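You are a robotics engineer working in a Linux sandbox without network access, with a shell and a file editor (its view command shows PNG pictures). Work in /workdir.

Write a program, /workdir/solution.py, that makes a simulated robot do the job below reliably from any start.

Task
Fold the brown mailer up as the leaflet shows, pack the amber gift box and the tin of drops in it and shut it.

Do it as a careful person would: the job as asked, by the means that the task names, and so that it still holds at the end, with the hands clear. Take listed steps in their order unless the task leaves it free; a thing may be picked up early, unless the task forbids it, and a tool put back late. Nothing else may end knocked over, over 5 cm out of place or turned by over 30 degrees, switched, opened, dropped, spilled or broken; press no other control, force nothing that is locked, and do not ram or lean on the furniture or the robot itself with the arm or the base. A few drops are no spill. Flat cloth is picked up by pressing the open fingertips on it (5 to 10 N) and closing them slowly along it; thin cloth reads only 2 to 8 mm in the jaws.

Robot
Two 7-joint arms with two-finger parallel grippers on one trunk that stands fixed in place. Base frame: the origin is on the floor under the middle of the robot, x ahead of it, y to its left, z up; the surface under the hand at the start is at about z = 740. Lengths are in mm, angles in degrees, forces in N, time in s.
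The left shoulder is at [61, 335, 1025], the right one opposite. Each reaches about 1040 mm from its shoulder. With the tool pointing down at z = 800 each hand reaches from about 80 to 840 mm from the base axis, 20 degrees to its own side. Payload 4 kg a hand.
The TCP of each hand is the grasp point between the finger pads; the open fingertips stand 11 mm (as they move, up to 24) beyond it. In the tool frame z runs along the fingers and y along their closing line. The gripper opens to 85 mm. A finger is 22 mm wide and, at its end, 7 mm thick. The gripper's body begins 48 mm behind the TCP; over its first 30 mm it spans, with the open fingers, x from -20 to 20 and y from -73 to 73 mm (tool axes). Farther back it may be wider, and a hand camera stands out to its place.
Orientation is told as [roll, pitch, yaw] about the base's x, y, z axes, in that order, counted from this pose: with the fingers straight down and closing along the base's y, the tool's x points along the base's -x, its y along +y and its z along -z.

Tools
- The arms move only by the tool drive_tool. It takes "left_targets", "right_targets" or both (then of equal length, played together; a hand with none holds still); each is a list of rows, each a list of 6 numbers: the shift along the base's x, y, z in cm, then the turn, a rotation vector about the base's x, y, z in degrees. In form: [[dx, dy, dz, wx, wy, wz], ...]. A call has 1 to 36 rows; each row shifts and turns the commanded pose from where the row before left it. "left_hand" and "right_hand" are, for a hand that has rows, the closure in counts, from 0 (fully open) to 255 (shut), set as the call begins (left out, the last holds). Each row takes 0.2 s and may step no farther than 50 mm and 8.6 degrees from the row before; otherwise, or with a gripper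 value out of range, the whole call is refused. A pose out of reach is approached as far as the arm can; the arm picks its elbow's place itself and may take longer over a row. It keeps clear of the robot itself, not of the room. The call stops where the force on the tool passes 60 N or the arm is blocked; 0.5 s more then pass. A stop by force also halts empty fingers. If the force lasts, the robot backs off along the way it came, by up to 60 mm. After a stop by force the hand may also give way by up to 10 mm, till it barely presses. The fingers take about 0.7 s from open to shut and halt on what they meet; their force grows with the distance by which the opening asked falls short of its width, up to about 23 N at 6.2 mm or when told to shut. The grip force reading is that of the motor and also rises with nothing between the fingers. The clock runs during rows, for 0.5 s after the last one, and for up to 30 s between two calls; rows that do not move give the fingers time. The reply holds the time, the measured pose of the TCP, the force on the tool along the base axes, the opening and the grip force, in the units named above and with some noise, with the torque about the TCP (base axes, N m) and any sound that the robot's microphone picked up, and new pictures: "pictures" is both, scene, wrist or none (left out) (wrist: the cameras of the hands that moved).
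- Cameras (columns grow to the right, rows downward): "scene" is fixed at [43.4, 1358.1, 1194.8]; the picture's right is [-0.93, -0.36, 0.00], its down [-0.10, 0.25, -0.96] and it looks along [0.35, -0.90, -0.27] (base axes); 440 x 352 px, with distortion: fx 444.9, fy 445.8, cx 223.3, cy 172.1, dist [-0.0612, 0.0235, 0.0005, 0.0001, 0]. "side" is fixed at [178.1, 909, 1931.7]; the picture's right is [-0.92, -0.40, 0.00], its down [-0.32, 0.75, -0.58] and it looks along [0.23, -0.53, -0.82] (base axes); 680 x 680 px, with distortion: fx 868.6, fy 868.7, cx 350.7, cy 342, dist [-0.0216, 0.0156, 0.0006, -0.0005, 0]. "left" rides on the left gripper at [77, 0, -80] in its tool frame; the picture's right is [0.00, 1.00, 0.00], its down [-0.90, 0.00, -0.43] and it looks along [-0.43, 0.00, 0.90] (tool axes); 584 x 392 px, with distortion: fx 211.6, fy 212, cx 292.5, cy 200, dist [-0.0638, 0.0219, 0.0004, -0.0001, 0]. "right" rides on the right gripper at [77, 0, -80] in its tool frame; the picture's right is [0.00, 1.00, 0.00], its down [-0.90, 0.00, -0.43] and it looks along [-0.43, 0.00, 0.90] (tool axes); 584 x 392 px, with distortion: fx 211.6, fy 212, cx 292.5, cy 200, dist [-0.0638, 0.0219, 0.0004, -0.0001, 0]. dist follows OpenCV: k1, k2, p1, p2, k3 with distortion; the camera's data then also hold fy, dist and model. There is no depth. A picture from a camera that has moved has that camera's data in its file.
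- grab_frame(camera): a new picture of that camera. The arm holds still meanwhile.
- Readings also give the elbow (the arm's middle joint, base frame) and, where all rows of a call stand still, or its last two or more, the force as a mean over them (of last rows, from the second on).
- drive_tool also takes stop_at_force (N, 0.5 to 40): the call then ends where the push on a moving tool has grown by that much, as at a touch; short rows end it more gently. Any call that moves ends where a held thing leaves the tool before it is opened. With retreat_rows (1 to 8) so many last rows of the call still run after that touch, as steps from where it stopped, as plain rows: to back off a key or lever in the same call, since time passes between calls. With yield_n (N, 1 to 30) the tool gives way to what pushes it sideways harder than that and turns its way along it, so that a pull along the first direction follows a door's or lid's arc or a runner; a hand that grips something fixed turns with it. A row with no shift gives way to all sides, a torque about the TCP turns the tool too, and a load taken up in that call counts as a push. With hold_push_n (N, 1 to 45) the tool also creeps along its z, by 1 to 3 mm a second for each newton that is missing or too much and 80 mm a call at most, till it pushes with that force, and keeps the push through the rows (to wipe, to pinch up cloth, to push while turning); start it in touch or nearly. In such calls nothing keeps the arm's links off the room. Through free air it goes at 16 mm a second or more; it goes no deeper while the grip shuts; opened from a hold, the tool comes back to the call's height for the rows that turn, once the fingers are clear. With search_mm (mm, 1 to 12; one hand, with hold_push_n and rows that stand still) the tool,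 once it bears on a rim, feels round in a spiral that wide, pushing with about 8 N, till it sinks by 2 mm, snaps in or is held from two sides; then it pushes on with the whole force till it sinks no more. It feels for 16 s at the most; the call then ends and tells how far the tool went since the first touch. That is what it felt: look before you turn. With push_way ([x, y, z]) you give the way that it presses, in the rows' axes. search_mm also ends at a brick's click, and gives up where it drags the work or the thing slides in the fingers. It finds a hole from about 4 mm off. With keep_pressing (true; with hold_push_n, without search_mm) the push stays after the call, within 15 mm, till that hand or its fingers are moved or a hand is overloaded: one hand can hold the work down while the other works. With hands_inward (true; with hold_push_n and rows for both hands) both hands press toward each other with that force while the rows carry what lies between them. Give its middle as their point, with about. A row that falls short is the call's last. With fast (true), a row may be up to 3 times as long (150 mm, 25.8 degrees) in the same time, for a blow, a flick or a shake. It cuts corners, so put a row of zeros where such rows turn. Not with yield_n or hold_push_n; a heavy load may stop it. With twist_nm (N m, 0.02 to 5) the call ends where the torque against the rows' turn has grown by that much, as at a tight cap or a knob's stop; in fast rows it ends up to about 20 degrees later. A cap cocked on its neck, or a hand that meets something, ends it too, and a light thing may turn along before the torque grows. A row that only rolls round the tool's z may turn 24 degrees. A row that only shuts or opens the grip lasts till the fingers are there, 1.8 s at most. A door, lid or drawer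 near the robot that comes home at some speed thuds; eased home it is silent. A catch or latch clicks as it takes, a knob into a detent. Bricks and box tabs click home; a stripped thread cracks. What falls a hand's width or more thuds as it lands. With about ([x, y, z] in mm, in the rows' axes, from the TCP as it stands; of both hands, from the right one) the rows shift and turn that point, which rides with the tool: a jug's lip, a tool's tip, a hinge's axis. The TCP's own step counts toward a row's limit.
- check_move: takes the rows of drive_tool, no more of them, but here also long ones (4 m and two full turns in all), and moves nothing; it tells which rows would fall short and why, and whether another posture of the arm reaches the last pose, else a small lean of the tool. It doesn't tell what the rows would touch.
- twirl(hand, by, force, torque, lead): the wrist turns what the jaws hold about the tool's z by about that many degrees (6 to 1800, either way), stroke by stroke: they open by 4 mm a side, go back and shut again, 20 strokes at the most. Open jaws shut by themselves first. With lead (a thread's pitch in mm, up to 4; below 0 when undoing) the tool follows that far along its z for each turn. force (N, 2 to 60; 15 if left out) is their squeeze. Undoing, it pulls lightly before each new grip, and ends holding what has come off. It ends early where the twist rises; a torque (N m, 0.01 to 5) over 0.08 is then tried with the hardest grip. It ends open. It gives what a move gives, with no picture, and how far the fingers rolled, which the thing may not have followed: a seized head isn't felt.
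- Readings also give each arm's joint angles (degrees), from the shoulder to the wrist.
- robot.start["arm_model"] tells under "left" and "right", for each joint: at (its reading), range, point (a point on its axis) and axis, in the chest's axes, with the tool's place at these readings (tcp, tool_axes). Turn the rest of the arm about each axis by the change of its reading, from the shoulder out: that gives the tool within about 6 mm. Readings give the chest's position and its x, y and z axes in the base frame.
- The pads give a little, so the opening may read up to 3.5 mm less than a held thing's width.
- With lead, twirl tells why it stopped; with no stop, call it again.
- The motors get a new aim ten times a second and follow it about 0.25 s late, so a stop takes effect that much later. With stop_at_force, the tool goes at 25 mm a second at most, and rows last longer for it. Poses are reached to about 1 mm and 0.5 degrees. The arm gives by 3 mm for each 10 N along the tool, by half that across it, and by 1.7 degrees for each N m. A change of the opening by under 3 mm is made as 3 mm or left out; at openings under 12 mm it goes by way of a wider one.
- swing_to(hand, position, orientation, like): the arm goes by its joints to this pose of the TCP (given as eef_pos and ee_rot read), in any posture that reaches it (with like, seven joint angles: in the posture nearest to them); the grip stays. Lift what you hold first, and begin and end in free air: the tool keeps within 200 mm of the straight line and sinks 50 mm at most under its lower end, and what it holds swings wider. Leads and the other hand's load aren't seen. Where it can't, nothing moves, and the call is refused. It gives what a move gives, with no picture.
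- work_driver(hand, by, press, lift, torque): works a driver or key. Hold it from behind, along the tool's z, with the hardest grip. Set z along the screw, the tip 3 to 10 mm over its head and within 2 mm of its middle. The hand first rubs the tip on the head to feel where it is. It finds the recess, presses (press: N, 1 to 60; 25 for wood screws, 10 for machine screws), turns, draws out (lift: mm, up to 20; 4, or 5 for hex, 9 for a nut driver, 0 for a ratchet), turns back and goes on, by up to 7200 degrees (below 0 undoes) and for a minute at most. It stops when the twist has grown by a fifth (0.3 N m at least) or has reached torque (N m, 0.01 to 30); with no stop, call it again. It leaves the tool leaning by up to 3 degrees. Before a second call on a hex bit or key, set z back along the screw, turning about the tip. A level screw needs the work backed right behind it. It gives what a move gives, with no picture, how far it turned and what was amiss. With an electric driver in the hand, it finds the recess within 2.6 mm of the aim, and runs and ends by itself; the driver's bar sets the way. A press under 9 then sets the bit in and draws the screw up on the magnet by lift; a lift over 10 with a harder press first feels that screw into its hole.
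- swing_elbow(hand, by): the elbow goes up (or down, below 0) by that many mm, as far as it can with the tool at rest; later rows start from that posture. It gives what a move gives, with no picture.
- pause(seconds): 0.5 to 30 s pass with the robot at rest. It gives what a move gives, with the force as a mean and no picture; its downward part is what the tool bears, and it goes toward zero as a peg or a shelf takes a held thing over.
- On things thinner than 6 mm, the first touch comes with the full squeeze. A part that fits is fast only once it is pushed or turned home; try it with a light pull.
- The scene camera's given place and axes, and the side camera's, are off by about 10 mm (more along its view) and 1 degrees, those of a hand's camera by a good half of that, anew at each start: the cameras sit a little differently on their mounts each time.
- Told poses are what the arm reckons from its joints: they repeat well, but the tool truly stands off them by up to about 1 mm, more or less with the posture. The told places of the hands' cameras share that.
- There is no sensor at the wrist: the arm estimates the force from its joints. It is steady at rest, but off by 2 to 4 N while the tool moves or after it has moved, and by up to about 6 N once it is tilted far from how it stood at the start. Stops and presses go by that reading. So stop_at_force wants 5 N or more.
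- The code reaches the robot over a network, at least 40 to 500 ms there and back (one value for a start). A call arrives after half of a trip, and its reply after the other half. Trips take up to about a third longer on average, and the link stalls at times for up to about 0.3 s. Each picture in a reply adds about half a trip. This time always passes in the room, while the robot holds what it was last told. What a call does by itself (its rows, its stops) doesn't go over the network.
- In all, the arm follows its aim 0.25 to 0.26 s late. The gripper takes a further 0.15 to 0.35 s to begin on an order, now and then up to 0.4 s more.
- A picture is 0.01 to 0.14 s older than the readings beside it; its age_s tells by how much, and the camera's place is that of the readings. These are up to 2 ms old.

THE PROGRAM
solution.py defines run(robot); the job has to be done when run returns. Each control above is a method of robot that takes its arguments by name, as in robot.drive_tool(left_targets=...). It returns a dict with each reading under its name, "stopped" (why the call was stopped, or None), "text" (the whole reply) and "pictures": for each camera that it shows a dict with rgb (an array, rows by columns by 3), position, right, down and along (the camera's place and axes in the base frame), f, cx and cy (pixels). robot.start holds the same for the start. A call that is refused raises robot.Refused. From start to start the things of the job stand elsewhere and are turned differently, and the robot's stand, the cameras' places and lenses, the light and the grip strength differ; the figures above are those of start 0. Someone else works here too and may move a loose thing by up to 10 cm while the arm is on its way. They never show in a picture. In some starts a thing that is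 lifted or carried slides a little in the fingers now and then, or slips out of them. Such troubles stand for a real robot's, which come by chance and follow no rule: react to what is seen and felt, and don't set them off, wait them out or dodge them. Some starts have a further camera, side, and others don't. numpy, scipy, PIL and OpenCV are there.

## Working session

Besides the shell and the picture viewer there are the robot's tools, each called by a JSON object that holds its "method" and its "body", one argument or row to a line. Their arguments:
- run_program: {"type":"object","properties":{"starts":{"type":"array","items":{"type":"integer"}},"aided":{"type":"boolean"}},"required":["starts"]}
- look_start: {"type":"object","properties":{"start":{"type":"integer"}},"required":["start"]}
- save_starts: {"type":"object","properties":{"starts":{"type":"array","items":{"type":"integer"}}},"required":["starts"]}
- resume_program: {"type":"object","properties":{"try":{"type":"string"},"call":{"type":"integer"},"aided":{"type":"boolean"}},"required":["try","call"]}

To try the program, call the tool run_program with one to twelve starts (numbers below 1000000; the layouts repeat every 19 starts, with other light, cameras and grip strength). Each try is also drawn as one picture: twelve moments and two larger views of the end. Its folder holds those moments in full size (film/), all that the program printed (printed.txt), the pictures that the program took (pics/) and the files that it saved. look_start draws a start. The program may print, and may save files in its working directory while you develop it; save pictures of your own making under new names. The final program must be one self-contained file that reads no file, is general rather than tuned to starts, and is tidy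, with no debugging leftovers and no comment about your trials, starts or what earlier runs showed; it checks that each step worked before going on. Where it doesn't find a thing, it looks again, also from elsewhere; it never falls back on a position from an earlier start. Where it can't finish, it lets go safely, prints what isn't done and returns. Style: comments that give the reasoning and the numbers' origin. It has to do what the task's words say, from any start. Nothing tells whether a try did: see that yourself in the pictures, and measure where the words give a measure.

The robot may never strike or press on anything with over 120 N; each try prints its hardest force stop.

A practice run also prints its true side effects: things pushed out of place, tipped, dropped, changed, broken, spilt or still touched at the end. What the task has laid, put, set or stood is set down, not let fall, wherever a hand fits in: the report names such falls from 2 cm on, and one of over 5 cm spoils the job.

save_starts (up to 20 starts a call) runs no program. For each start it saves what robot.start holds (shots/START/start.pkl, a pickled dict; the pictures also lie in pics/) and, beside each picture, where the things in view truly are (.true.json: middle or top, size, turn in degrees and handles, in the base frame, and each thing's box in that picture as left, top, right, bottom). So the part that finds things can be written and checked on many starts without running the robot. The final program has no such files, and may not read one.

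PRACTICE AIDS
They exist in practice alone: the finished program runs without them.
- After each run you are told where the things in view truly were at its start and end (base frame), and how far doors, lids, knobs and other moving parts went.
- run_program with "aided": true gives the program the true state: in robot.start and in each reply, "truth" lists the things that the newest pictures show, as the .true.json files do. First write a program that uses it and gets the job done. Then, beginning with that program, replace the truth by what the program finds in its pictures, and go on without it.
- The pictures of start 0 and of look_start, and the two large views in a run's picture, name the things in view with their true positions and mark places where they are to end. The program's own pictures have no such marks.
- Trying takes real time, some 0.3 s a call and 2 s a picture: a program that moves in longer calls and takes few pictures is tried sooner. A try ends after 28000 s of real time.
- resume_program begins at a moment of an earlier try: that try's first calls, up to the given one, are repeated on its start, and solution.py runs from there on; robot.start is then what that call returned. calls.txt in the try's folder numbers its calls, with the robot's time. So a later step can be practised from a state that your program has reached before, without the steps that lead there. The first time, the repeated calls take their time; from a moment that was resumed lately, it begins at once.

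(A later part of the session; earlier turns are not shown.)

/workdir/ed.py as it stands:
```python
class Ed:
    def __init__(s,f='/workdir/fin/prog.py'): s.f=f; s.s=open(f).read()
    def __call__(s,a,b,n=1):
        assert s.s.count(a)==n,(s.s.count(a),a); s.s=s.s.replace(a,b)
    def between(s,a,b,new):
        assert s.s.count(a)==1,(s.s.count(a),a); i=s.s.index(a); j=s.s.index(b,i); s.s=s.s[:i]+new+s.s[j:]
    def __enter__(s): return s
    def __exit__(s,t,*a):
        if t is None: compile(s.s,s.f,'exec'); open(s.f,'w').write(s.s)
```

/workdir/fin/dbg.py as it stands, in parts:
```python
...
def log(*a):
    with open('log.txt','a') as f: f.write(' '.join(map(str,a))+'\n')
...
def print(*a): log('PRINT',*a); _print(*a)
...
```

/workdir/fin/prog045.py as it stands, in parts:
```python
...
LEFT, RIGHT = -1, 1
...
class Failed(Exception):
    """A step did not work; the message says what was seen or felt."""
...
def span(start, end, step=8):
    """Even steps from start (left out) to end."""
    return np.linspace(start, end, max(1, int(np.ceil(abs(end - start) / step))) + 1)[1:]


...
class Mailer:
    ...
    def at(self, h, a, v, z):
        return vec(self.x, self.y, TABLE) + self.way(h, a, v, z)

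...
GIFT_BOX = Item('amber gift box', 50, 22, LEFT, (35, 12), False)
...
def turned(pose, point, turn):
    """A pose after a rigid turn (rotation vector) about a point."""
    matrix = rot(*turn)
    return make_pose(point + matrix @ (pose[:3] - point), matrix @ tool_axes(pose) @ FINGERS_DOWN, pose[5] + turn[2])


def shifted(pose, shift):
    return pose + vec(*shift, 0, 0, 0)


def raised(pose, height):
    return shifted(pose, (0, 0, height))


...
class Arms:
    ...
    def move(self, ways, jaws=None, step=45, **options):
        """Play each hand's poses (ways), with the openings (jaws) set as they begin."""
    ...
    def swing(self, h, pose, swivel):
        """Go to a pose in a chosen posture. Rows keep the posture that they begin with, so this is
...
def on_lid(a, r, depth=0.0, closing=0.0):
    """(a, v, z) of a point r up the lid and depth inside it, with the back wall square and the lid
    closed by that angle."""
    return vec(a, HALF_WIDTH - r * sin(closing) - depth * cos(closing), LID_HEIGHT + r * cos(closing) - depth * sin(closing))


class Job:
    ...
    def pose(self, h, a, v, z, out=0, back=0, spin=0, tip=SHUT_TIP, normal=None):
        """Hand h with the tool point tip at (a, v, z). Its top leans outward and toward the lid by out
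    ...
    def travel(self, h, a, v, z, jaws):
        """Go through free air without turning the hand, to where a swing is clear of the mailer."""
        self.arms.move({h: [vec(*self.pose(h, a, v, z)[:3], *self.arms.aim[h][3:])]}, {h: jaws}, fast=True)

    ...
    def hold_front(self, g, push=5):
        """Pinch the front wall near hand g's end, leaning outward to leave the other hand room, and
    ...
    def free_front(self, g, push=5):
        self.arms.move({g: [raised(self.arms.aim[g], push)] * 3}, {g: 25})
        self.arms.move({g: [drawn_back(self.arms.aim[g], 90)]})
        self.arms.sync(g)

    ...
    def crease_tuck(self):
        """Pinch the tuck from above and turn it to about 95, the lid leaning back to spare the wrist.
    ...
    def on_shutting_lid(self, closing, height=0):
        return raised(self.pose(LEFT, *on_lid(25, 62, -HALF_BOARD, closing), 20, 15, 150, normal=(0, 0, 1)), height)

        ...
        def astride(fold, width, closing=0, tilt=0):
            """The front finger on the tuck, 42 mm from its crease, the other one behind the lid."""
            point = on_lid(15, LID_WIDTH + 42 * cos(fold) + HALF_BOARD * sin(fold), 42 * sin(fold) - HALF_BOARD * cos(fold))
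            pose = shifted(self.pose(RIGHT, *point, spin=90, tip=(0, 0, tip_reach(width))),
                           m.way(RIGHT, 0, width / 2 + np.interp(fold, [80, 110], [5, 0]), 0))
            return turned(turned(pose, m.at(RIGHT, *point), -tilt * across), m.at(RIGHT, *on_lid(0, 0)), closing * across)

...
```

{"method": "run_program", "body": {
  "starts": [97,98,101,103,105,106,109],
  "aided": true
}}

```text
start 97: the program ran to its end; ended at 791 s after 323 calls; force stops 0; side effects: none; picture: runs/045_start97/film.png
truly, at the start (base frame, mm): brown mailer middle [533.0, 109.0, 741.0], turned 156.0 degrees; amber gift box middle [601.0, 424.0, 751.0], turned 152.0 degrees; brown mailer inside top [532.0, 105.0, 743.0], turned 156.0 degrees; tin of drops middle [416.0, -327.0, 750.0], turned 93.0 degrees; brown mailer left lid wing middle [565.0, -124.0, 741.0], turned to 0.0 degrees (shut 90.0, open 0.0); brown mailer lid middle [453.0, -74.0, 741.0], turned to 0.0 degrees (shut 90.0, open 0.0); brown mailer tuck flap middle [415.0, -161.0, 741.0], turned to -0.0 degrees (shut 90.0, open 0.0); brown mailer left back ear middle [617.0, -36.0, 741.0], turned to 0.0 degrees (shut 90.0, open 0.0); brown mailer back wall middle [493.0, 17.0, 741.0], turned to -0.0 degrees (shut 90.0, open 0.0); brown mailer right front ear middle [450.0, 254.0, 741.0], turned to -0.0 degrees (shut 90.0, open 0.0); brown mailer right lid wing middle [340.0, -25.0, 741.0], turned to 0.0 degrees (shut 90.0, open 0.0); brown mailer left outer wall middle [664.0, 52.0, 741.0], turned to 0.0 degrees (shut 90.0, open 0.0); brown mailer right outer wall middle [403.0, 166.0, 741.0], turned to 0.0 degrees (shut 90.0, open 0.0); brown mailer front wall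 middle [574.0, 201.0, 741.0], turned to 0.0 degrees (shut 90.0, open 0.0); brown mailer right wall top middle [369.0, 181.0, 741.0], turned to 0.0 degrees (shut 90.0, open 0.0); brown mailer left wall top middle [698.0, 37.0, 741.0], turned to 0.0 degrees (shut 90.0, open 0.0)
truly, at the end (base frame, mm): brown mailer middle [512.0, 45.0, 741.0], turned -93.0 degrees; brown mailer inside top [516.0, 45.0, 743.0], turned -93.0 degrees; tin of drops middle [531.0, 7.0, 753.0], turned -179.0 degrees; brown mailer left wall top middle [516.0, 150.0, 809.0], turned to 93.0 degrees (shut 90.0, open 0.0); brown mailer left lid wing middle [516.0, 143.0, 782.0], turned to 89.1 degrees (shut 90.0, open 0.0); brown mailer left outer wall middle [517.0, 154.0, 776.0], turned to 89.6 degrees (shut 90.0, open 0.0); brown mailer left inner wall middle [516.0, 147.0, 776.0], turned to 86.4 degrees (shut 90.0, open 0.0); brown mailer lid middle [512.0, 45.0, 807.0], turned to 91.0 degrees (shut 90.0, open 0.0); brown mailer left front ear middle [480.0, 152.0, 775.0], turned to 89.6 degrees (shut 90.0, open 0.0); brown mailer left back ear middle [552.0, 149.0, 774.0], turned to 89.6 degrees (shut 90.0, open 0.0); brown mailer right wall top middle [507.0, -60.0, 809.0], turned to 90.8 degrees (shut 90.0, open 0.0); brown mailer front wall middle [445.0, 48.0, 775.0], turned to 89.3 degrees (shut 90.0, open 0.0); brown mailer tuck flap middle [448.0, 48.0, 774.0], turned to 88.7 degrees (shut 90.0, open 0.0); brown mailer back wall middle [577.0, 42.0, 776.0], turned to 91.1 degrees (shut 90.0, open 0.0); brown mailer right lid wing middle [507.0, -52.0, 782.0], turned to 89.1 degrees (shut 90.0, open 0.0); brown mailer right outer wall middle [507.0, -63.0, 776.0], turned to 89.6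 degrees (shut 90.0, open 0.0)
truly, parts that move: brown mailer left lid wing turns from 90 (shut) to 0 (open) degrees: 0 at the start, 0 to 144.8 on the way, 89.1 at the end; brown mailer lid turns from 90 (shut) to 0 (open) degrees: 0 at the start, -13.4 to 91 on the way, 91 at the end; brown mailer tuck flap turns from 90 (shut) to 0 (open) degrees: -0 at the start, -11.1 to 130.9 on the way, 88.7 at the end; brown mailer left back ear turns from 90 (shut) to 0 (open) degrees: 0 at the start, -49.9 to 90 on the way, 89.6 at the end; brown mailer back wall turns from 90 (shut) to 0 (open) degrees: -0 at the start, -0 to 154.1 on the way, 91.1 at the end; brown mailer right front ear turns from 90 (shut) to 0 (open) degrees: -0 at the start, -24.6 to 90 on the way, 89.6 at the end; brown mailer right lid wing turns from 90 (shut) to 0 (open) degrees: 0 at the start, -1.1 to 144.9 on the way, 89.1 at the end; brown mailer left outer wall turns from 90 (shut) to 0 (open) degrees: 0 at the start, 0 to 90.4 on the way, 89.6 at the end
done

start 98: the program ran to its end; ended at 825 s after 315 calls; force stops 0; side effects: none; picture: runs/045_start98/film.png
truly, at the start (base frame, mm): brown mailer middle [507.0, -19.0, 741.0], turned -144.0 degrees; amber gift box middle [519.0, 312.0, 751.0], turned 154.0 degrees; brown mailer inside top [509.0, -23.0, 743.0], turned -144.0 degrees; tin of drops middle [414.0, -323.0, 750.0], turned 139.0 degrees; brown mailer left front ear middle [559.0, 140.0, 741.0], turned to -0.0 degrees (shut 90.0, open 0.0); brown mailer front wall middle [448.0, 62.0, 741.0], turned to 0.0 degrees (shut 90.0, open 0.0); brown mailer left outer wall middle [623.0, 64.0, 741.0], turned to 0.0 degrees (shut 90.0, open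 0.0); brown mailer left wall top middle [653.0, 86.0, 741.0], turned to 0.0 degrees (shut 90.0, open 0.0); brown mailer left inner wall middle [683.0, 107.0, 741.0], turned to 0.0 degrees (shut 90.0, open 0.0); brown mailer right back ear middle [456.0, -179.0, 741.0], turned to 0.0 degrees (shut 90.0, open 0.0); brown mailer right lid wing middle [525.0, -254.0, 741.0], turned to 0.0 degrees (shut 90.0, open 0.0); brown mailer back wall middle [566.0, -101.0, 741.0], turned to -0.0 degrees (shut 90.0, open 0.0); brown mailer lid middle [624.0, -181.0, 741.0], turned to 0.0 degrees (shut 90.0, open 0.0); brown mailer left back ear middle [675.0, -21.0, 741.0], turned to 0.0 degrees (shut 90.0, open 0.0); brown mailer right outer wall middle [392.0, -103.0, 741.0], turned to 0.0 degrees (shut 90.0, open 0.0); brown mailer right wall top middle [361.0, -125.0, 741.0], turned to 0.0 degrees (shut 90.0, open 0.0)
truly, at the end (base frame, mm): brown mailer middle [512.0, 43.0, 741.0], turned -91.0 degrees; amber gift box middle [526.0, 78.0, 754.0], turned -1.0 degrees; brown mailer inside top [516.0, 43.0, 743.0], turned -91.0 degrees; tin of drops middle [533.0, 6.0, 753.0], turned -132.0 degrees; brown mailer left wall top middle [514.0, 148.0, 809.0], turned to 93.4 degrees (shut 90.0, open 0.0); brown mailer left lid wing middle [514.0, 140.0, 782.0], turned to 89.1 degrees (shut 90.0, open 0.0); brown mailer left outer wall middle [514.0, 152.0, 776.0], turned to 89.6 degrees (shut 90.0, open 0.0); brown mailer left inner wall middle [514.0, 144.0, 776.0], turned to 85.9 degrees (shut 90.0, open 0.0); brown mailer lid middle [513.0, 43.0, 807.0], turned to 90.9 degrees (shut 90.0, open 0.0); brown mailer left front ear middle [477.0, 149.0, 775.0], turned to 89.6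 degrees (shut 90.0, open 0.0); brown mailer left back ear middle [550.0, 148.0, 774.0], turned to 89.6 degrees (shut 90.0, open 0.0); brown mailer right wall top middle [511.0, -62.0, 809.0], turned to 93.5 degrees (shut 90.0, open 0.0); brown mailer front wall middle [446.0, 44.0, 775.0], turned to 89.2 degrees (shut 90.0, open 0.0); brown mailer tuck flap middle [449.0, 44.0, 774.0], turned to 88.7 degrees (shut 90.0, open 0.0); brown mailer back wall middle [578.0, 42.0, 776.0], turned to 91.1 degrees (shut 90.0, open 0.0); brown mailer right lid wing middle [511.0, -54.0, 782.0], turned to 89.1 degrees (shut 90.0, open 0.0)
truly, parts that move: brown mailer left front ear turns from 90 (shut) to 0 (open) degrees: -0 at the start, -10.5 to 90 on the way, 89.6 at the end; brown mailer front wall turns from 90 (shut) to 0 (open) degrees: 0 at the start, 0 to 140 on the way, 89.2 at the end; brown mailer left outer wall turns from 90 (shut) to 0 (open) degrees: 0 at the start, 0 to 90.4 on the way, 89.6 at the end; brown mailer left wall top turns from 90 (shut) to 0 (open) degrees: 0 at the start, -0.1 to 99.5 on the way, 93.4 at the end; brown mailer left inner wall turns from 90 (shut) to 0 (open) degrees: 0 at the start, 0 to 109.3 on the way, 85.9 at the end; brown mailer right back ear turns from 90 (shut) to 0 (open) degrees: 0 at the start, -54.9 to 90 on the way, 89.6 at the end; brown mailer right lid wing turns from 90 (shut) to 0 (open) degrees: 0 at the start, -1.2 to 144.9 on the way, 89.1 at the end; brown mailer back wall turns from 90 (shut) to 0 (open) degrees: -0 at the start, -0 to 155.5 on the way, 91.1 at the end
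done

start 101: the program ran to its end; ended at 726 s after 301 calls; force stops 0; side effects: none; picture: runs/045_start101/film.png
truly, at the start (base frame, mm): brown mailer middle [502.0, 87.0, 741.0], turned -111.0 degrees; amber gift box middle [613.0, 449.0, 751.0], turned -163.0 degrees; brown mailer inside top [505.0, 85.0, 743.0], turned -111.0 degrees; tin of drops middle [647.0, -246.0, 750.0], turned -64.0 degrees; brown mailer right back ear middle [545.0, -75.0, 741.0], turned to 0.0 degrees (shut 90.0, open 0.0); brown mailer right inner wall middle [422.0, -115.0, 741.0], turned to 0.0 degrees (shut 90.0, open 0.0); brown mailer right wall top middle [436.0, -80.0, 741.0], turned to 0.0 degrees (shut 90.0, open 0.0); brown mailer right outer wall middle [449.0, -46.0, 741.0], turned to 0.0 degrees (shut 90.0, open 0.0); brown mailer right lid wing middle [643.0, -101.0, 741.0], turned to 0.0 degrees (shut 90.0, open 0.0); brown mailer left front ear middle [458.0, 249.0, 741.0], turned to -0.0 degrees (shut 90.0, open 0.0); brown mailer left wall top middle [567.0, 254.0, 741.0], turned to 0.0 degrees (shut 90.0, open 0.0); brown mailer left inner wall middle [581.0, 289.0, 741.0], turned to 0.0 degrees (shut 90.0, open 0.0); brown mailer left outer wall middle [554.0, 220.0, 741.0], turned to 0.0 degrees (shut 90.0, open 0.0); brown mailer back wall middle [595.0, 50.0, 741.0], turned to -0.0 degrees (shut 90.0, open 0.0); brown mailer right front ear middle [360.0, -2.0, 741.0], turned to -0.0 degrees (shut 90.0, open 0.0); brown mailer front wall middle [408.0, 124.0, 741.0], turned to 0.0 degrees (shut 90.0, open 0.0)
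truly, at the end (base frame, mm): brown mailer middle [515.0, 45.0, 741.0], turned -89.0 degrees; amber gift box middle [528.0, 81.0, 754.0], turned -179.0 degrees; brown mailer inside top [519.0, 45.0, 743.0], turned -89.0 degrees; tin of drops middle [538.0, 8.0, 753.0], turned 27.0 degrees; brown mailer left wall top middle [514.0, 150.0, 809.0], turned to 93.7 degrees (shut 90.0, open 0.0); brown mailer left lid wing middle [514.0, 142.0, 782.0], turned to 89.1 degrees (shut 90.0, open 0.0); brown mailer left outer wall middle [514.0, 153.0, 776.0], turned to 89.6 degrees (shut 90.0, open 0.0); brown mailer left inner wall middle [514.0, 146.0, 776.0], turned to 85.7 degrees (shut 90.0, open 0.0); brown mailer lid middle [516.0, 45.0, 807.0], turned to 90.9 degrees (shut 90.0, open 0.0); brown mailer left front ear middle [477.0, 149.0, 775.0], turned to 89.6 degrees (shut 90.0, open 0.0); brown mailer left back ear middle [550.0, 150.0, 774.0], turned to 89.6 degrees (shut 90.0, open 0.0); brown mailer right wall top middle [517.0, -60.0, 809.0], turned to 93.1 degrees (shut 90.0, open 0.0); brown mailer front wall middle [448.0, 44.0, 775.0], turned to 89.2 degrees (shut 90.0, open 0.0); brown mailer tuck flap middle [451.0, 44.0, 774.0], turned to 88.7 degrees (shut 90.0, open 0.0); brown mailer back wall middle [581.0, 46.0, 776.0], turned to 91.1 degrees (shut 90.0, open 0.0); brown mailer right lid wing middle [517.0, -52.0, 782.0], turned to 89.1 degrees (shut 90.0, open 0.0)
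truly, parts that move: brown mailer right back ear turns from 90 (shut) to 0 (open) degrees: 0 at the start, -51 to 90 on the way, 89.6 at the end; brown mailer right inner wall turns from 90 (shut) to 0 (open) degrees: 0 at the start, 0 to 109.3 on the way, 86.3 at the end; brown mailer right wall top turns from 90 (shut) to 0 (open) degrees: 0 at the start, -0.4 to 99.7 on the way, 93.1 at the end; brown mailer right outer wall turns from 90 (shut) to 0 (open) degrees: 0 at the start, 0 to 90.4 on the way, 89.6 at the end; brown mailer right lid wing turns from 90 (shut) to 0 (open) degrees: 0 at the start, -1.4 to 145.1 on the way, 89.1 at the end; brown mailer left front ear turns from 90 (shut) to 0 (open) degrees: -0 at the start, -11.3 to 90 on the way, 89.6 at the end; brown mailer left wall top turns from 90 (shut) to 0 (open) degrees: 0 at the start, -0.1 to 99.5 on the way, 93.7 at the end; brown mailer left inner wall turns from 90 (shut) to 0 (open) degrees: 0 at the start, 0 to 109.6 on the way, 85.7 at the end
done

start 103: the program ran to its end; ended at 759 s after 299 calls; force stops 0; side effects: none; picture: runs/045_start103/film.png
truly, at the start (base frame, mm): brown mailer middle [412.0, 84.0, 741.0], turned -98.0 degrees; amber gift box middle [599.0, 293.0, 751.0], turned -24.0 degrees; brown mailer inside top [416.0, 83.0, 743.0], turned -98.0 degrees; tin of drops middle [470.0, -227.0, 750.0], turned 62.0 degrees; brown mailer left wall top middle [438.0, 262.0, 741.0], turned to 0.0 degrees (shut 90.0, open 0.0); brown mailer left inner wall middle [444.0, 298.0, 741.0], turned to 0.0 degrees (shut 90.0, open 0.0); brown mailer left outer wall middle [433.0, 225.0, 741.0], turned to 0.0 degrees (shut 90.0, open 0.0);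 brown mailer left back ear middle [530.0, 203.0, 741.0], turned to 0.0 degrees (shut 90.0, open 0.0); brown mailer left front ear middle [334.0, 232.0, 741.0], turned to -0.0 degrees (shut 90.0, open 0.0); brown mailer left lid wing middle [628.0, 176.0, 741.0], turned to 0.0 degrees (shut 90.0, open 0.0); brown mailer back wall middle [512.0, 69.0, 741.0], turned to -0.0 degrees (shut 90.0, open 0.0); brown mailer right back ear middle [491.0, -64.0, 741.0], turned to 0.0 degrees (shut 90.0, open 0.0); brown mailer right wall top middle [386.0, -94.0, 741.0], turned to 0.0 degrees (shut 90.0, open 0.0); brown mailer right outer wall middle [392.0, -57.0, 741.0], turned to 0.0 degrees (shut 90.0, open 0.0); brown mailer right inner wall middle [381.0, -131.0, 741.0], turned to 0.0 degrees (shut 90.0, open 0.0); brown mailer front wall middle [313.0, 98.0, 741.0], turned to 0.0 degrees (shut 90.0, open 0.0)
truly, at the end (base frame, mm): brown mailer middle [516.0, 47.0, 741.0], turned -93.0 degrees; amber gift box middle [528.0, 84.0, 754.0], turned 178.0 degrees; brown mailer inside top [520.0, 47.0, 743.0], turned -93.0 degrees; tin of drops middle [539.0, 10.0, 753.0], turned 150.0 degrees; brown mailer left wall top middle [521.0, 152.0, 809.0], turned to 93.4 degrees (shut 90.0, open 0.0); brown mailer left lid wing middle [521.0, 144.0, 782.0], turned to 89.1 degrees (shut 90.0, open 0.0); brown mailer left outer wall middle [521.0, 156.0, 776.0], turned to 89.6 degrees (shut 90.0, open 0.0); brown mailer left inner wall middle [521.0, 148.0, 776.0], turned to 86.0 degrees (shut 90.0, open 0.0); brown mailer lid middle [516.0, 47.0, 807.0], turned to 90.9 degrees (shut 90.0, open 0.0); brown mailer left front ear middle [484.0, 154.0, 775.0], turned to 89.6 degrees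 (shut 90.0, open 0.0); brown mailer left back ear middle [557.0, 151.0, 774.0], turned to 89.6 degrees (shut 90.0, open 0.0); brown mailer right wall top middle [511.0, -58.0, 809.0], turned to 92.8 degrees (shut 90.0, open 0.0); brown mailer front wall middle [449.0, 50.0, 775.0], turned to 89.2 degrees (shut 90.0, open 0.0); brown mailer tuck flap middle [452.0, 50.0, 774.0], turned to 88.7 degrees (shut 90.0, open 0.0); brown mailer back wall middle [582.0, 44.0, 776.0], turned to 91.1 degrees (shut 90.0, open 0.0); brown mailer right lid wing middle [512.0, -50.0, 782.0], turned to 89.1 degrees (shut 90.0, open 0.0)
truly, parts that move: brown mailer left wall top turns from 90 (shut) to 0 (open) degrees: 0 at the start, -0.1 to 99.7 on the way, 93.4 at the end; brown mailer left inner wall turns from 90 (shut) to 0 (open) degrees: 0 at the start, 0 to 109.2 on the way, 86 at the end; brown mailer left outer wall turns from 90 (shut) to 0 (open) degrees: 0 at the start, 0 to 90.4 on the way, 89.6 at the end; brown mailer left back ear turns from 90 (shut) to 0 (open) degrees: 0 at the start, -56.5 to 90 on the way, 89.6 at the end; brown mailer left front ear turns from 90 (shut) to 0 (open) degrees: -0 at the start, -25 to 90 on the way, 89.6 at the end; brown mailer left lid wing turns from 90 (shut) to 0 (open) degrees: 0 at the start, -1.4 to 144.7 on the way, 89.1 at the end; brown mailer back wall turns from 90 (shut) to 0 (open) degrees: -0 at the start, -0 to 156 on the way, 91.1 at the end; brown mailer right back ear turns from 90 (shut) to 0 (open) degrees: 0 at the start, -56.5 to 90 on the way, 89.6 at the end
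done

start 105: the program ran to its end; ended at 787 s after 307 calls; force stops 0; side effects: none; picture: runs/045_start105/film.png
truly, at the start (base frame, mm): brown mailer middle [396.0, -14.0, 741.0], turned -111.0 degrees; amber gift box middle [451.0, 321.0, 751.0], turned -163.0 degrees; brown mailer inside top [400.0, -15.0, 743.0], turned -111.0 degrees; tin of drops middle [422.0, -324.0, 750.0], turned -42.0 degrees; brown mailer right lid wing middle [539.0, -200.0, 741.0], turned to 0.0 degrees (shut 90.0, open 0.0); brown mailer right back ear middle [440.0, -175.0, 741.0], turned to 0.0 degrees (shut 90.0, open 0.0); brown mailer right wall top middle [332.0, -182.0, 741.0], turned to 0.0 degrees (shut 90.0, open 0.0); brown mailer right outer wall middle [345.0, -147.0, 741.0], turned to 0.0 degrees (shut 90.0, open 0.0); brown mailer right inner wall middle [318.0, -216.0, 741.0], turned to 0.0 degrees (shut 90.0, open 0.0); brown mailer lid middle [582.0, -85.0, 741.0], turned to 0.0 degrees (shut 90.0, open 0.0); brown mailer left wall top middle [460.0, 154.0, 741.0], turned to 0.0 degrees (shut 90.0, open 0.0); brown mailer left outer wall middle [447.0, 120.0, 741.0], turned to 0.0 degrees (shut 90.0, open 0.0); brown mailer left inner wall middle [473.0, 189.0, 741.0], turned to 0.0 degrees (shut 90.0, open 0.0); brown mailer back wall middle [490.0, -50.0, 741.0], turned to -0.0 degrees (shut 90.0, open 0.0); brown mailer left front ear middle [351.0, 148.0, 741.0], turned to -0.0 degrees (shut 90.0, open 0.0); brown mailer tuck flap middle [671.0, -119.0, 741.0], turned to -0.0 degrees (shut 90.0, open 0.0)
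truly, at the end (base frame, mm): brown mailer middle [516.0, 44.0, 741.0], turned -90.0 degrees; amber gift box middle [524.0, 80.0, 754.0], turned -179.0 degrees; brown mailer inside top [520.0, 44.0, 743.0], turned -90.0 degrees; tin of drops middle [539.0, 8.0, 753.0], turned 48.0 degrees; brown mailer left wall top middle [516.0, 149.0, 809.0], turned to 91.5 degrees (shut 90.0, open 0.0); brown mailer left lid wing middle [516.0, 142.0, 782.0], turned to 89.1 degrees (shut 90.0, open 0.0); brown mailer left outer wall middle [516.0, 153.0, 776.0], turned to 89.6 degrees (shut 90.0, open 0.0); brown mailer left inner wall middle [516.0, 146.0, 776.0], turned to 87.9 degrees (shut 90.0, open 0.0); brown mailer lid middle [516.0, 44.0, 807.0], turned to 90.9 degrees (shut 90.0, open 0.0); brown mailer left front ear middle [479.0, 149.0, 775.0], turned to 89.6 degrees (shut 90.0, open 0.0); brown mailer left back ear middle [552.0, 149.0, 774.0], turned to 89.6 degrees (shut 90.0, open 0.0); brown mailer right wall top middle [516.0, -61.0, 809.0], turned to 90.9 degrees (shut 90.0, open 0.0); brown mailer front wall middle [449.0, 44.0, 775.0], turned to 89.2 degrees (shut 90.0, open 0.0); brown mailer tuck flap middle [452.0, 44.0, 774.0], turned to 88.7 degrees (shut 90.0, open 0.0); brown mailer back wall middle [582.0, 44.0, 776.0], turned to 91.1 degrees (shut 90.0, open 0.0); brown mailer right lid wing middle [516.0, -53.0, 782.0], turned to 89.1 degrees (shut 90.0, open 0.0)
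truly, parts that move: brown mailer right lid wing turns from 90 (shut) to 0 (open) degrees: 0 at the start, -1.1 to 145 on the way, 89.1 at the end; brown mailer right back ear turns from 90 (shut) to 0 (open) degrees: 0 at the start, -51.9 to 90 on the way, 89.6 at the end; brown mailer right wall top turns from 90 (shut) to 0 (open) degrees: 0 at the start, -0.5 to 99.8 on the way, 90.9 at the end; brown mailer right outer wall turns from 90 (shut) to 0 (open) degrees: 0 at the start, 0 to 90.4 on the way, 89.6 at the end; brown mailer right inner wall turns from 90 (shut) to 0 (open) degrees: 0 at the start, 0 to 109.1 on the way, 88.5 at the end; brown mailer lid turns from 90 (shut) to 0 (open) degrees: 0 at the start, -15.4 to 90.9 on the way, 90.9 at the end; brown mailer left wall top turns from 90 (shut) to 0 (open) degrees: 0 at the start, -0.1 to 99.5 on the way, 91.5 at the end; brown mailer left outer wall turns from 90 (shut) to 0 (open) degrees: 0 at the start, 0 to 90.4 on the way, 89.6 at the end
done

start 106: the program ran to its end; ended at 744 s after 300 calls; force stops 0; side effects: none; picture: runs/045_start106/film.png
truly, at the start (base frame, mm): brown mailer middle [370.0, -44.0, 741.0], turned -127.0 degrees; amber gift box middle [376.0, 254.0, 751.0], turned -53.0 degrees; brown mailer inside top [373.0, -46.0, 743.0], turned -127.0 degrees; tin of drops middle [392.0, -448.0, 750.0], turned 148.0 degrees; brown mailer right lid wing middle [458.0, -262.0, 741.0], turned to 0.0 degrees (shut 90.0, open 0.0); brown mailer left outer wall middle [455.0, 70.0, 741.0], turned to 0.0 degrees (shut 90.0, open 0.0); brown mailer left wall top middle [477.0, 100.0, 741.0], turned to 0.0 degrees (shut 90.0, open 0.0); brown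 mailer right back ear middle [369.0, -212.0, 741.0], turned to 0.0 degrees (shut 90.0, open 0.0); brown mailer left inner wall middle [499.0, 130.0, 741.0], turned to 0.0 degrees (shut 90.0, open 0.0); brown mailer left front ear middle [370.0, 123.0, 741.0], turned to -0.0 degrees (shut 90.0, open 0.0); brown mailer left back ear middle [530.0, 5.0, 741.0], turned to 0.0 degrees (shut 90.0, open 0.0); brown mailer lid middle [530.0, -163.0, 741.0], turned to 0.0 degrees (shut 90.0, open 0.0); brown mailer tuck flap middle [607.0, -219.0, 741.0], turned to -0.0 degrees (shut 90.0, open 0.0); brown mailer back wall middle [451.0, -104.0, 741.0], turned to -0.0 degrees (shut 90.0, open 0.0); brown mailer front wall middle [289.0, 16.0, 741.0], turned to 0.0 degrees (shut 90.0, open 0.0); brown mailer right outer wall middle [285.0, -159.0, 741.0], turned to 0.0 degrees (shut 90.0, open 0.0)
truly, at the end (base frame, mm): brown mailer middle [518.0, 43.0, 741.0], turned -91.0 degrees; amber gift box middle [532.0, 78.0, 754.0], turned 179.0 degrees; brown mailer inside top [522.0, 43.0, 743.0], turned -91.0 degrees; tin of drops middle [542.0, 7.0, 753.0], turned -123.0 degrees; brown mailer left wall top middle [520.0, 148.0, 810.0], turned to 90.2 degrees (shut 90.0, open 0.0); brown mailer left lid wing middle [520.0, 140.0, 782.0], turned to 89.1 degrees (shut 90.0, open 0.0); brown mailer left inner wall middle [520.0, 144.0, 776.0], turned to 89.2 degrees (shut 90.0, open 0.0); brown mailer left outer wall middle [520.0, 151.0, 776.0], turned to 89.6 degrees (shut 90.0, open 0.0); brown mailer lid middle [518.0, 43.0, 807.0], turned to 90.9 degrees (shut 90.0, open 0.0); brown mailer left front ear middle [483.0, 148.0, 775.0], turned to 89.6 degrees (shut 90.0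, open 0.0); brown mailer left back ear middle [556.0, 147.0, 774.0], turned to 89.6 degrees (shut 90.0, open 0.0); brown mailer right wall top middle [516.0, -63.0, 809.0], turned to 93.3 degrees (shut 90.0, open 0.0); brown mailer front wall middle [451.0, 44.0, 775.0], turned to 89.2 degrees (shut 90.0, open 0.0); brown mailer tuck flap middle [454.0, 44.0, 774.0], turned to 88.7 degrees (shut 90.0, open 0.0); brown mailer back wall middle [584.0, 41.0, 776.0], turned to 91.1 degrees (shut 90.0, open 0.0); brown mailer right lid wing middle [516.0, -55.0, 782.0], turned to 89.1 degrees (shut 90.0, open 0.0)
truly, parts that move: brown mailer right lid wing turns from 90 (shut) to 0 (open) degrees: 0 at the start, -1.3 to 144.7 on the way, 89.1 at the end; brown mailer left outer wall turns from 90 (shut) to 0 (open) degrees: 0 at the start, 0 to 90.4 on the way, 89.6 at the end; brown mailer left wall top turns from 90 (shut) to 0 (open) degrees: 0 at the start, -0.1 to 99.6 on the way, 90.2 at the end; brown mailer right back ear turns from 90 (shut) to 0 (open) degrees: 0 at the start, -52.1 to 90 on the way, 89.6 at the end; brown mailer left inner wall turns from 90 (shut) to 0 (open) degrees: 0 at the start, 0 to 109.1 on the way, 89.2 at the end; brown mailer left front ear turns from 90 (shut) to 0 (open) degrees: -0 at the start, -10.5 to 90 on the way, 89.6 at the end; brown mailer left back ear turns from 90 (shut) to 0 (open) degrees: 0 at the start, -52.1 to 90 on the way, 89.6 at the end; brown mailer lid turns from 90 (shut) to 0 (open) degrees: 0 at the start, -14.7 to 90.9 on the way, 90.9 at the end
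done

start 109: the program ran to its end; ended at 745 s after 309 calls; force stops 0; side effects: none; picture: runs/045_start109/film.png
truly, at the start (base frame, mm): brown mailer middle [435.0, -157.0, 741.0], turned -49.0 degrees; amber gift box middle [272.0, 247.0, 751.0], turned -122.0 degrees; brown mailer inside top [438.0, -155.0, 743.0], turned -49.0 degrees; tin of drops middle [462.0, -532.0, 750.0], turned 100.0 degrees; brown mailer left lid wing middle [504.0, 67.0, 741.0], turned to 0.0 degrees (shut 90.0, open 0.0); brown mailer lid middle [584.0, -25.0, 741.0], turned to 0.0 degrees (shut 90.0, open 0.0); brown mailer right front ear middle [450.0, -324.0, 741.0], turned to -0.0 degrees (shut 90.0, open 0.0); brown mailer tuck flap middle [655.0, 38.0, 741.0], turned to -0.0 degrees (shut 90.0, open 0.0); brown mailer left back ear middle [420.0, 9.0, 741.0], turned to 0.0 degrees (shut 90.0, open 0.0); brown mailer right inner wall middle [578.0, -320.0, 741.0], turned to 0.0 degrees (shut 90.0, open 0.0); brown mailer back wall middle [510.0, -91.0, 741.0], turned to -0.0 degrees (shut 90.0, open 0.0); brown mailer right wall top middle [554.0, -292.0, 741.0], turned to 0.0 degrees (shut 90.0, open 0.0); brown mailer right outer wall middle [529.0, -264.0, 741.0], turned to 0.0 degrees (shut 90.0, open 0.0); brown mailer right lid wing middle [666.0, -116.0, 741.0], turned to 0.0 degrees (shut 90.0, open 0.0); brown mailer left outer wall middle [340.0, -51.0, 741.0], turned to 0.0 degrees (shut 90.0, open 0.0); brown mailer left wall top middle [316.0, -23.0, 741.0], turned to 0.0 degrees (shut 90.0, open 0.0)
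truly, at the end (base frame, mm): brown mailer middle [523.0, 43.0, 741.0], turned -90.0 degrees; amber gift box middle [535.0, 78.0, 754.0], turned 180.0 degrees; brown mailer inside top [527.0, 43.0, 743.0], turned -90.0 degrees; tin of drops middle [543.0, 5.0, 753.0], turned -170.0 degrees; brown mailer left wall top middle [522.0, 148.0, 809.0], turned to 93.6 degrees (shut 90.0, open 0.0); brown mailer left lid wing middle [522.0, 140.0, 782.0], turned to 89.1 degrees (shut 90.0, open 0.0); brown mailer left outer wall middle [522.0, 151.0, 776.0], turned to 89.6 degrees (shut 90.0, open 0.0); brown mailer left inner wall middle [522.0, 144.0, 776.0], turned to 85.8 degrees (shut 90.0, open 0.0); brown mailer lid middle [523.0, 43.0, 807.0], turned to 90.9 degrees (shut 90.0, open 0.0); brown mailer left front ear middle [485.0, 148.0, 775.0], turned to 89.6 degrees (shut 90.0, open 0.0); brown mailer left back ear middle [558.0, 148.0, 774.0], turned to 89.6 degrees (shut 90.0, open 0.0); brown mailer right wall top middle [523.0, -62.0, 810.0], turned to 90.3 degrees (shut 90.0, open 0.0); brown mailer front wall middle [456.0, 42.0, 775.0], turned to 89.2 degrees (shut 90.0, open 0.0); brown mailer tuck flap middle [459.0, 42.0, 774.0], turned to 88.7 degrees (shut 90.0, open 0.0); brown mailer back wall middle [588.0, 43.0, 776.0], turned to 91.1 degrees (shut 90.0, open 0.0); brown mailer right lid wing middle [523.0, -55.0, 782.0], turned to 89.1 degrees (shut 90.0, open 0.0)
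truly, parts that move: brown mailer left lid wing turns from 90 (shut) to 0 (open) degrees: 0 at the start, -0.3 to 144.8 on the way, 89.1 at the end; brown mailer lid turns from 90 (shut) to 0 (open) degrees: 0 at the start, -15.4 to 90.9 on the way, 90.9 at the end; brown mailer right front ear turns from 90 (shut) to 0 (open) degrees: -0 at the start, -15.7 to 90 on the way, 89.6 at the end; brown mailer tuck flap turns from 90 (shut) to 0 (open) degrees: -0 at the start, -11.8 to 132.1 on the way, 88.7 at the end; brown mailer left back ear turns from 90 (shut) to 0 (open) degrees: 0 at the start, -52.2 to 90 on the way, 89.6 at the end; brown mailer right inner wall turns from 90 (shut) to 0 (open) degrees: 0 at the start, 0 to 108.7 on the way, 89.1 at the end; brown mailer back wall turns from 90 (shut) to 0 (open) degrees: -0 at the start, -0 to 154.7 on the way, 91.1 at the end; brown mailer right wall top turns from 90 (shut) to 0 (open) degrees: 0 at the start, -0.5 to 99.7 on the way, 90.3 at the end
done
```

```bash
cd /workdir; for d in runs/045_*; do echo "== $d"; grep -E "PRINT|STOP|REFUSED|reach|False" $d/log.txt | cut -c1-120; grep -E "SEE.*[=]|INSIDE" $d/log.txt | sed 's/cpu.*//; s/   SEE True \[[^]]*\]//; s/   INSIDE//' | tr -d '\n' | tr -s ' '; echo; grep -oE " [LR][4-9][0-9] " $d/log.txt | tr -d '\n'; done; python3 - <<'EOF'
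import glob,re,numpy as np
for d in sorted(glob.glob('/workdir/runs/045_*')):
    E=[[float(x) for x in m.split()] for m in re.findall(r'SEE True \[([^]]*)\]',open(d+'/log.txt').read())]
    print(d[-7:],np.abs(E).max(0),np.round(np.mean(E,0),1))
EOF
```

```text
== runs/045_start101
   SPOT amb False [614. 450.  19.] ([613.0, 449.0, 751.0], -163.0) cpu0.2
   SPOT amb False [614. 450.  19.] ([613.0, 449.0, 751.0], -163.0) cpu0.2
288 [688] shut_lid:1377  tuck=129 Rw=89  w0.0/34.0 STOP stopped in row 1 (right hand): the held thing left the tool; the
PRINT done
 ?B=2(-0) ?B=2(-0) ?B=94(94) ?F=82(82) ?LFe=87(81) ?LBe=85(82) LFe=87(81) ?RFe=87(82) ?RBe=82(81) RFe=87(82) amb [36. 12. -1.] [ 35. 13. 181.] tin [36. 22. 1.] [36. 23. 27.] ?Lw=83(86) ?Rw=86(86) ?lid=91(91) ?tuck=89(89) ?lid=91(91) 
== runs/045_start103
PRINT done
 ?B=2(-0) ?B=96(96) ?F=86(85) ?LFe=86(83) ?LBe=82(82) ?RFe=87(82) ?RBe=80(82) RFe=87(82) amb [36. 10. 1.] [ 37. 11. 180.] tin [37. 22. 3.] [ 37. 25. 153.] ?Lw=88(86) ?Rw=90(86) ?lid=91(91) ?tuck=89(89) ?lid=91(91) 
== runs/045_start105
PRINT done
 ?B=4(-0) ?B=94(95) ?F=83(83) ?LFe=87(82) ?LBe=78(82) ?RFe=87(80) ?RBe=80(82) RFe=87(80) amb [36. 9. 2.] [ 35. 9. -180.] tin [38. 20. 0.] [35. 23. 47.] ?Lw=85(86) ?Rw=82(86) ?lid=91(91) ?tuck=89(89) ?lid=91(91) 
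== runs/045_start106
187 [462] latch_side:1233  Ri=56  w2.9/34.8 STOP stopped in row 3 (right hand): the held thing left the tool; the comman
PRINT done
 ?B=0(-0) ?B=1(-0) ?B=95(94) ?F=83(82) ?LFe=87(82) ?LBe=82(82) LFe=87(82) ?RFe=87(81) ?RBe=82(82) RFe=87(81) amb [36. 13. -1.] [ 35. 13. 180.] tin [35. 23. 1.] [ 35. 25. -122.] ?Lw=86(86) ?Rw=88(86) ?lid=91(91) ?tuck=89(89) ?lid=91(91) 
== runs/045_start109
296 [708] shut_lid:1377  Rw=89  w0.0/38.8 STOP stopped in row 1 (right hand): the held thing left the tool; the commande
PRINT done
 ?B=1(-0) ?B=94(94) B=89(94) ?F=84(83) ?LFe=87(83) ?LBe=82(82) ?RFe=87(82) ?RBe=83(81) RFe=87(82) amb [36. 12. -2.] [ 35. 12. 180.] tin [38. 20. -0.] [ 37. 21. -170.] ?Lw=85(86) ?Rw=87(86) ?lid=91(91) ?tuck=89(89) ?lid=91(91) 
== runs/045_start97
   SPOT amb False [600. 475. 332.] ([601.0, 474.0, 751.0], 152.0) cpu0.2
   SPOT amb False [600. 475. 332.] ([601.0, 474.0, 751.0], 152.0) cpu0.2
174 [439] latch_side:1233  Li=55  w33.3/3.0 STOP stopped in row 3 (left hand): the held thing left the tool; the command
PRINT done
 ?B=2(-0) ?B=2(-0) ?B=92(94) ?F=86(85) ?LFe=85(82) ?LBe=81(82) ?RFe=87(82) ?RBe=83(82) RFe=87(82) amb [ 36. 11. 179.] [36. 13. 0.] tin [39. 21. 3.] [ 36. 21. -177.] ?Lw=85(86) ?Rw=88(86) ?lid=91(91) ?tuck=89(89) ?lid=91(91) 
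== runs/045_start98
164 [447] latch_side:1233  Li=53  w34.7/2.7 STOP stopped in row 3 (left hand): the held thing left the tool; the command
201 [523] latch_side:1233 @510,43,-1 Ri=56  w2.7/32.8 STOP stopped in row 3 (right hand): the held thing left the tool; 
PRINT done
 ?B=4(-0) ?B=94(95) B=90(95) ?F=84(82) ?LFe=87(83) ?LBe=82(82) ?RFe=87(82) ?RBe=80(81) RFe=87(82) amb [ 37. 12. 179.] [35. 12. 0.] tin [37. 20. 1.] [ 37. 21. -130.] ?Lw=85(86) ?Rw=86(86) ?lid=91(91) ?tuck=89(89) ?lid=91(91) 
tart101 [0.8 1.2 0.8] [ 0.4 -0.6  0.2]
tart103 [0.9 1.1 0.4] [ 0.   0.4 -0.1]
tart105 [2.  1.4 0.7] [ 1.1 -0.   0. ]
tart106 [0.9 1.8 0.5] [-0.   1.  -0.2]
tart109 [1.4 1.4 0.4] [-0.3 -0.9 -0. ]
start97 [1.8 1.4 0.6] [ 0.1 -0.2  0.2]
start98 [2.  2.1 0.4] [-0.4 -0.7 -0.1]
```

View /workdir/runs/045_start97/film.png

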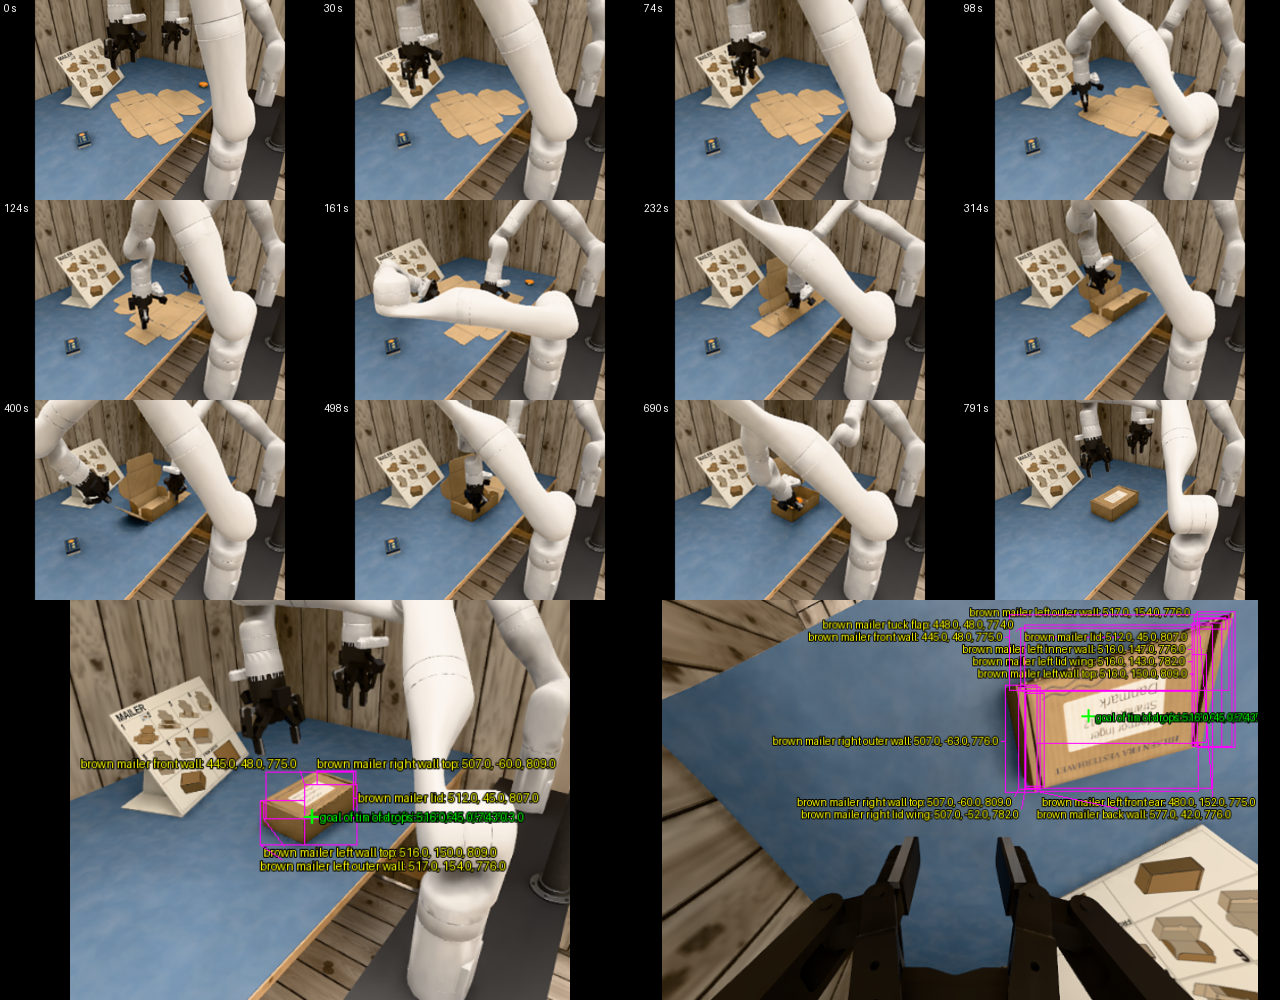

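```bash
cd /workdir; cat > /tmp/e3.py <<'EOF'
import sys; sys.path.insert(0,'/workdir')
from ed import Ed
with Ed() as e:
    e('''        def astride(fold, width, closing=0, tilt=0):
            """The front finger on the tuck, 42 mm from its crease, the other one behind the lid."""
''','''        def astride(fold, width, closing):
            """The front finger on the tuck, 42 mm from its crease, the other one behind the lid. The
            hand turns less than the lid, so that it ends over the front wall."""
''')
    e("-tilt * across), m.at(RIGHT, *on_lid(0, 0)), closing * across)","-0.357 * closing * across), m.at(RIGHT, *on_lid(0, 0)), closing * across)")
    e.between("        if m.fold['lid'] < 70:\n            self.hold_front(LEFT)","            arms.move({LEFT: [self.on_shutting_lid(70, 70)",'''        # A lid that has sprung open again leans forward; a push on its tuck then can't tip the tray.
        begin = m.fold['lid'] if m.fold['lid'] > 15 else 0
        if begin < 70:
            if not begin:
                self.hold_front(LEFT)
            if m.fold['tuck'] < 35 and not begin:
                self.crease_tuck()
            else:
                self.travel(RIGHT, 170, 0, 300, 60)
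                arms.swing(RIGHT, raised(astride(45, 60, begin), 70), 45)
            arms.move({RIGHT: [raised(astride(45, 60, begin), 35)]}, {RIGHT: 60})
            arms.move({RIGHT: [astride(f, 60, begin + np.interp(f, [45, 85, 120], [0, 3, -2])) for f in span(30, 120, 15)]})
            arms.move({RIGHT: [astride(131, 36, begin)] * 3}, {RIGHT: 36})
            if not begin:
                self.free_front(LEFT)
            arms.move({LEFT: [self.pose(LEFT, 220, -20, 190, 25, 0, 60)]})
            arms.move({RIGHT: [raised(astride(131, 36, c), -3) for c in span(begin, 70, 6)]})
''')
    e("            return turned(turned(pose, m.at(RIGHT, *point), -0.357 * closing * across), m.at(RIGHT, *on_lid(0, 0)), closing * across)",
      "            pose = turned(pose, m.at(RIGHT, *point), -0.36 * closing * across)\n            return turned(pose, m.at(RIGHT, *on_lid(0, 0)), closing * across)")
EOF
python3 /tmp/e3.py; cat > /tmp/inj.py <<'EOF'
orig=job.set_down; job.set_down=lambda i,p: orig(i,shifted(p,(-32 if i is GIFT_BOX else -46,0,0)))
job.views=[]; job.places[GIFT_BOX]=job.places[GIFT_BOX]+(0,-260,0)
o2=job.on_shutting_lid; n=[0]
def bad(*a):
    n[0]+=1
    if n[0]==1: raise Failed('injected')
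    return o2(*a)
job.on_shutting_lid=bad
EOF
./mkd 0 8 '045_start98' 5; grep "=== step 5" runs/045_start98/log.txt; N=$(grep "=== step 5" runs/045_start98/log.txt | awk '{print $NF}'); ls runs/045_start98/v$N.pkl; ./mkd 0 8 '045_start98' 5 $N "$(cat /tmp/inj.py)"
```

```text
resume at call 214
=== step 5 packing the gift box call 214
runs/045_start98/v214.pkl
resume at call 214
```

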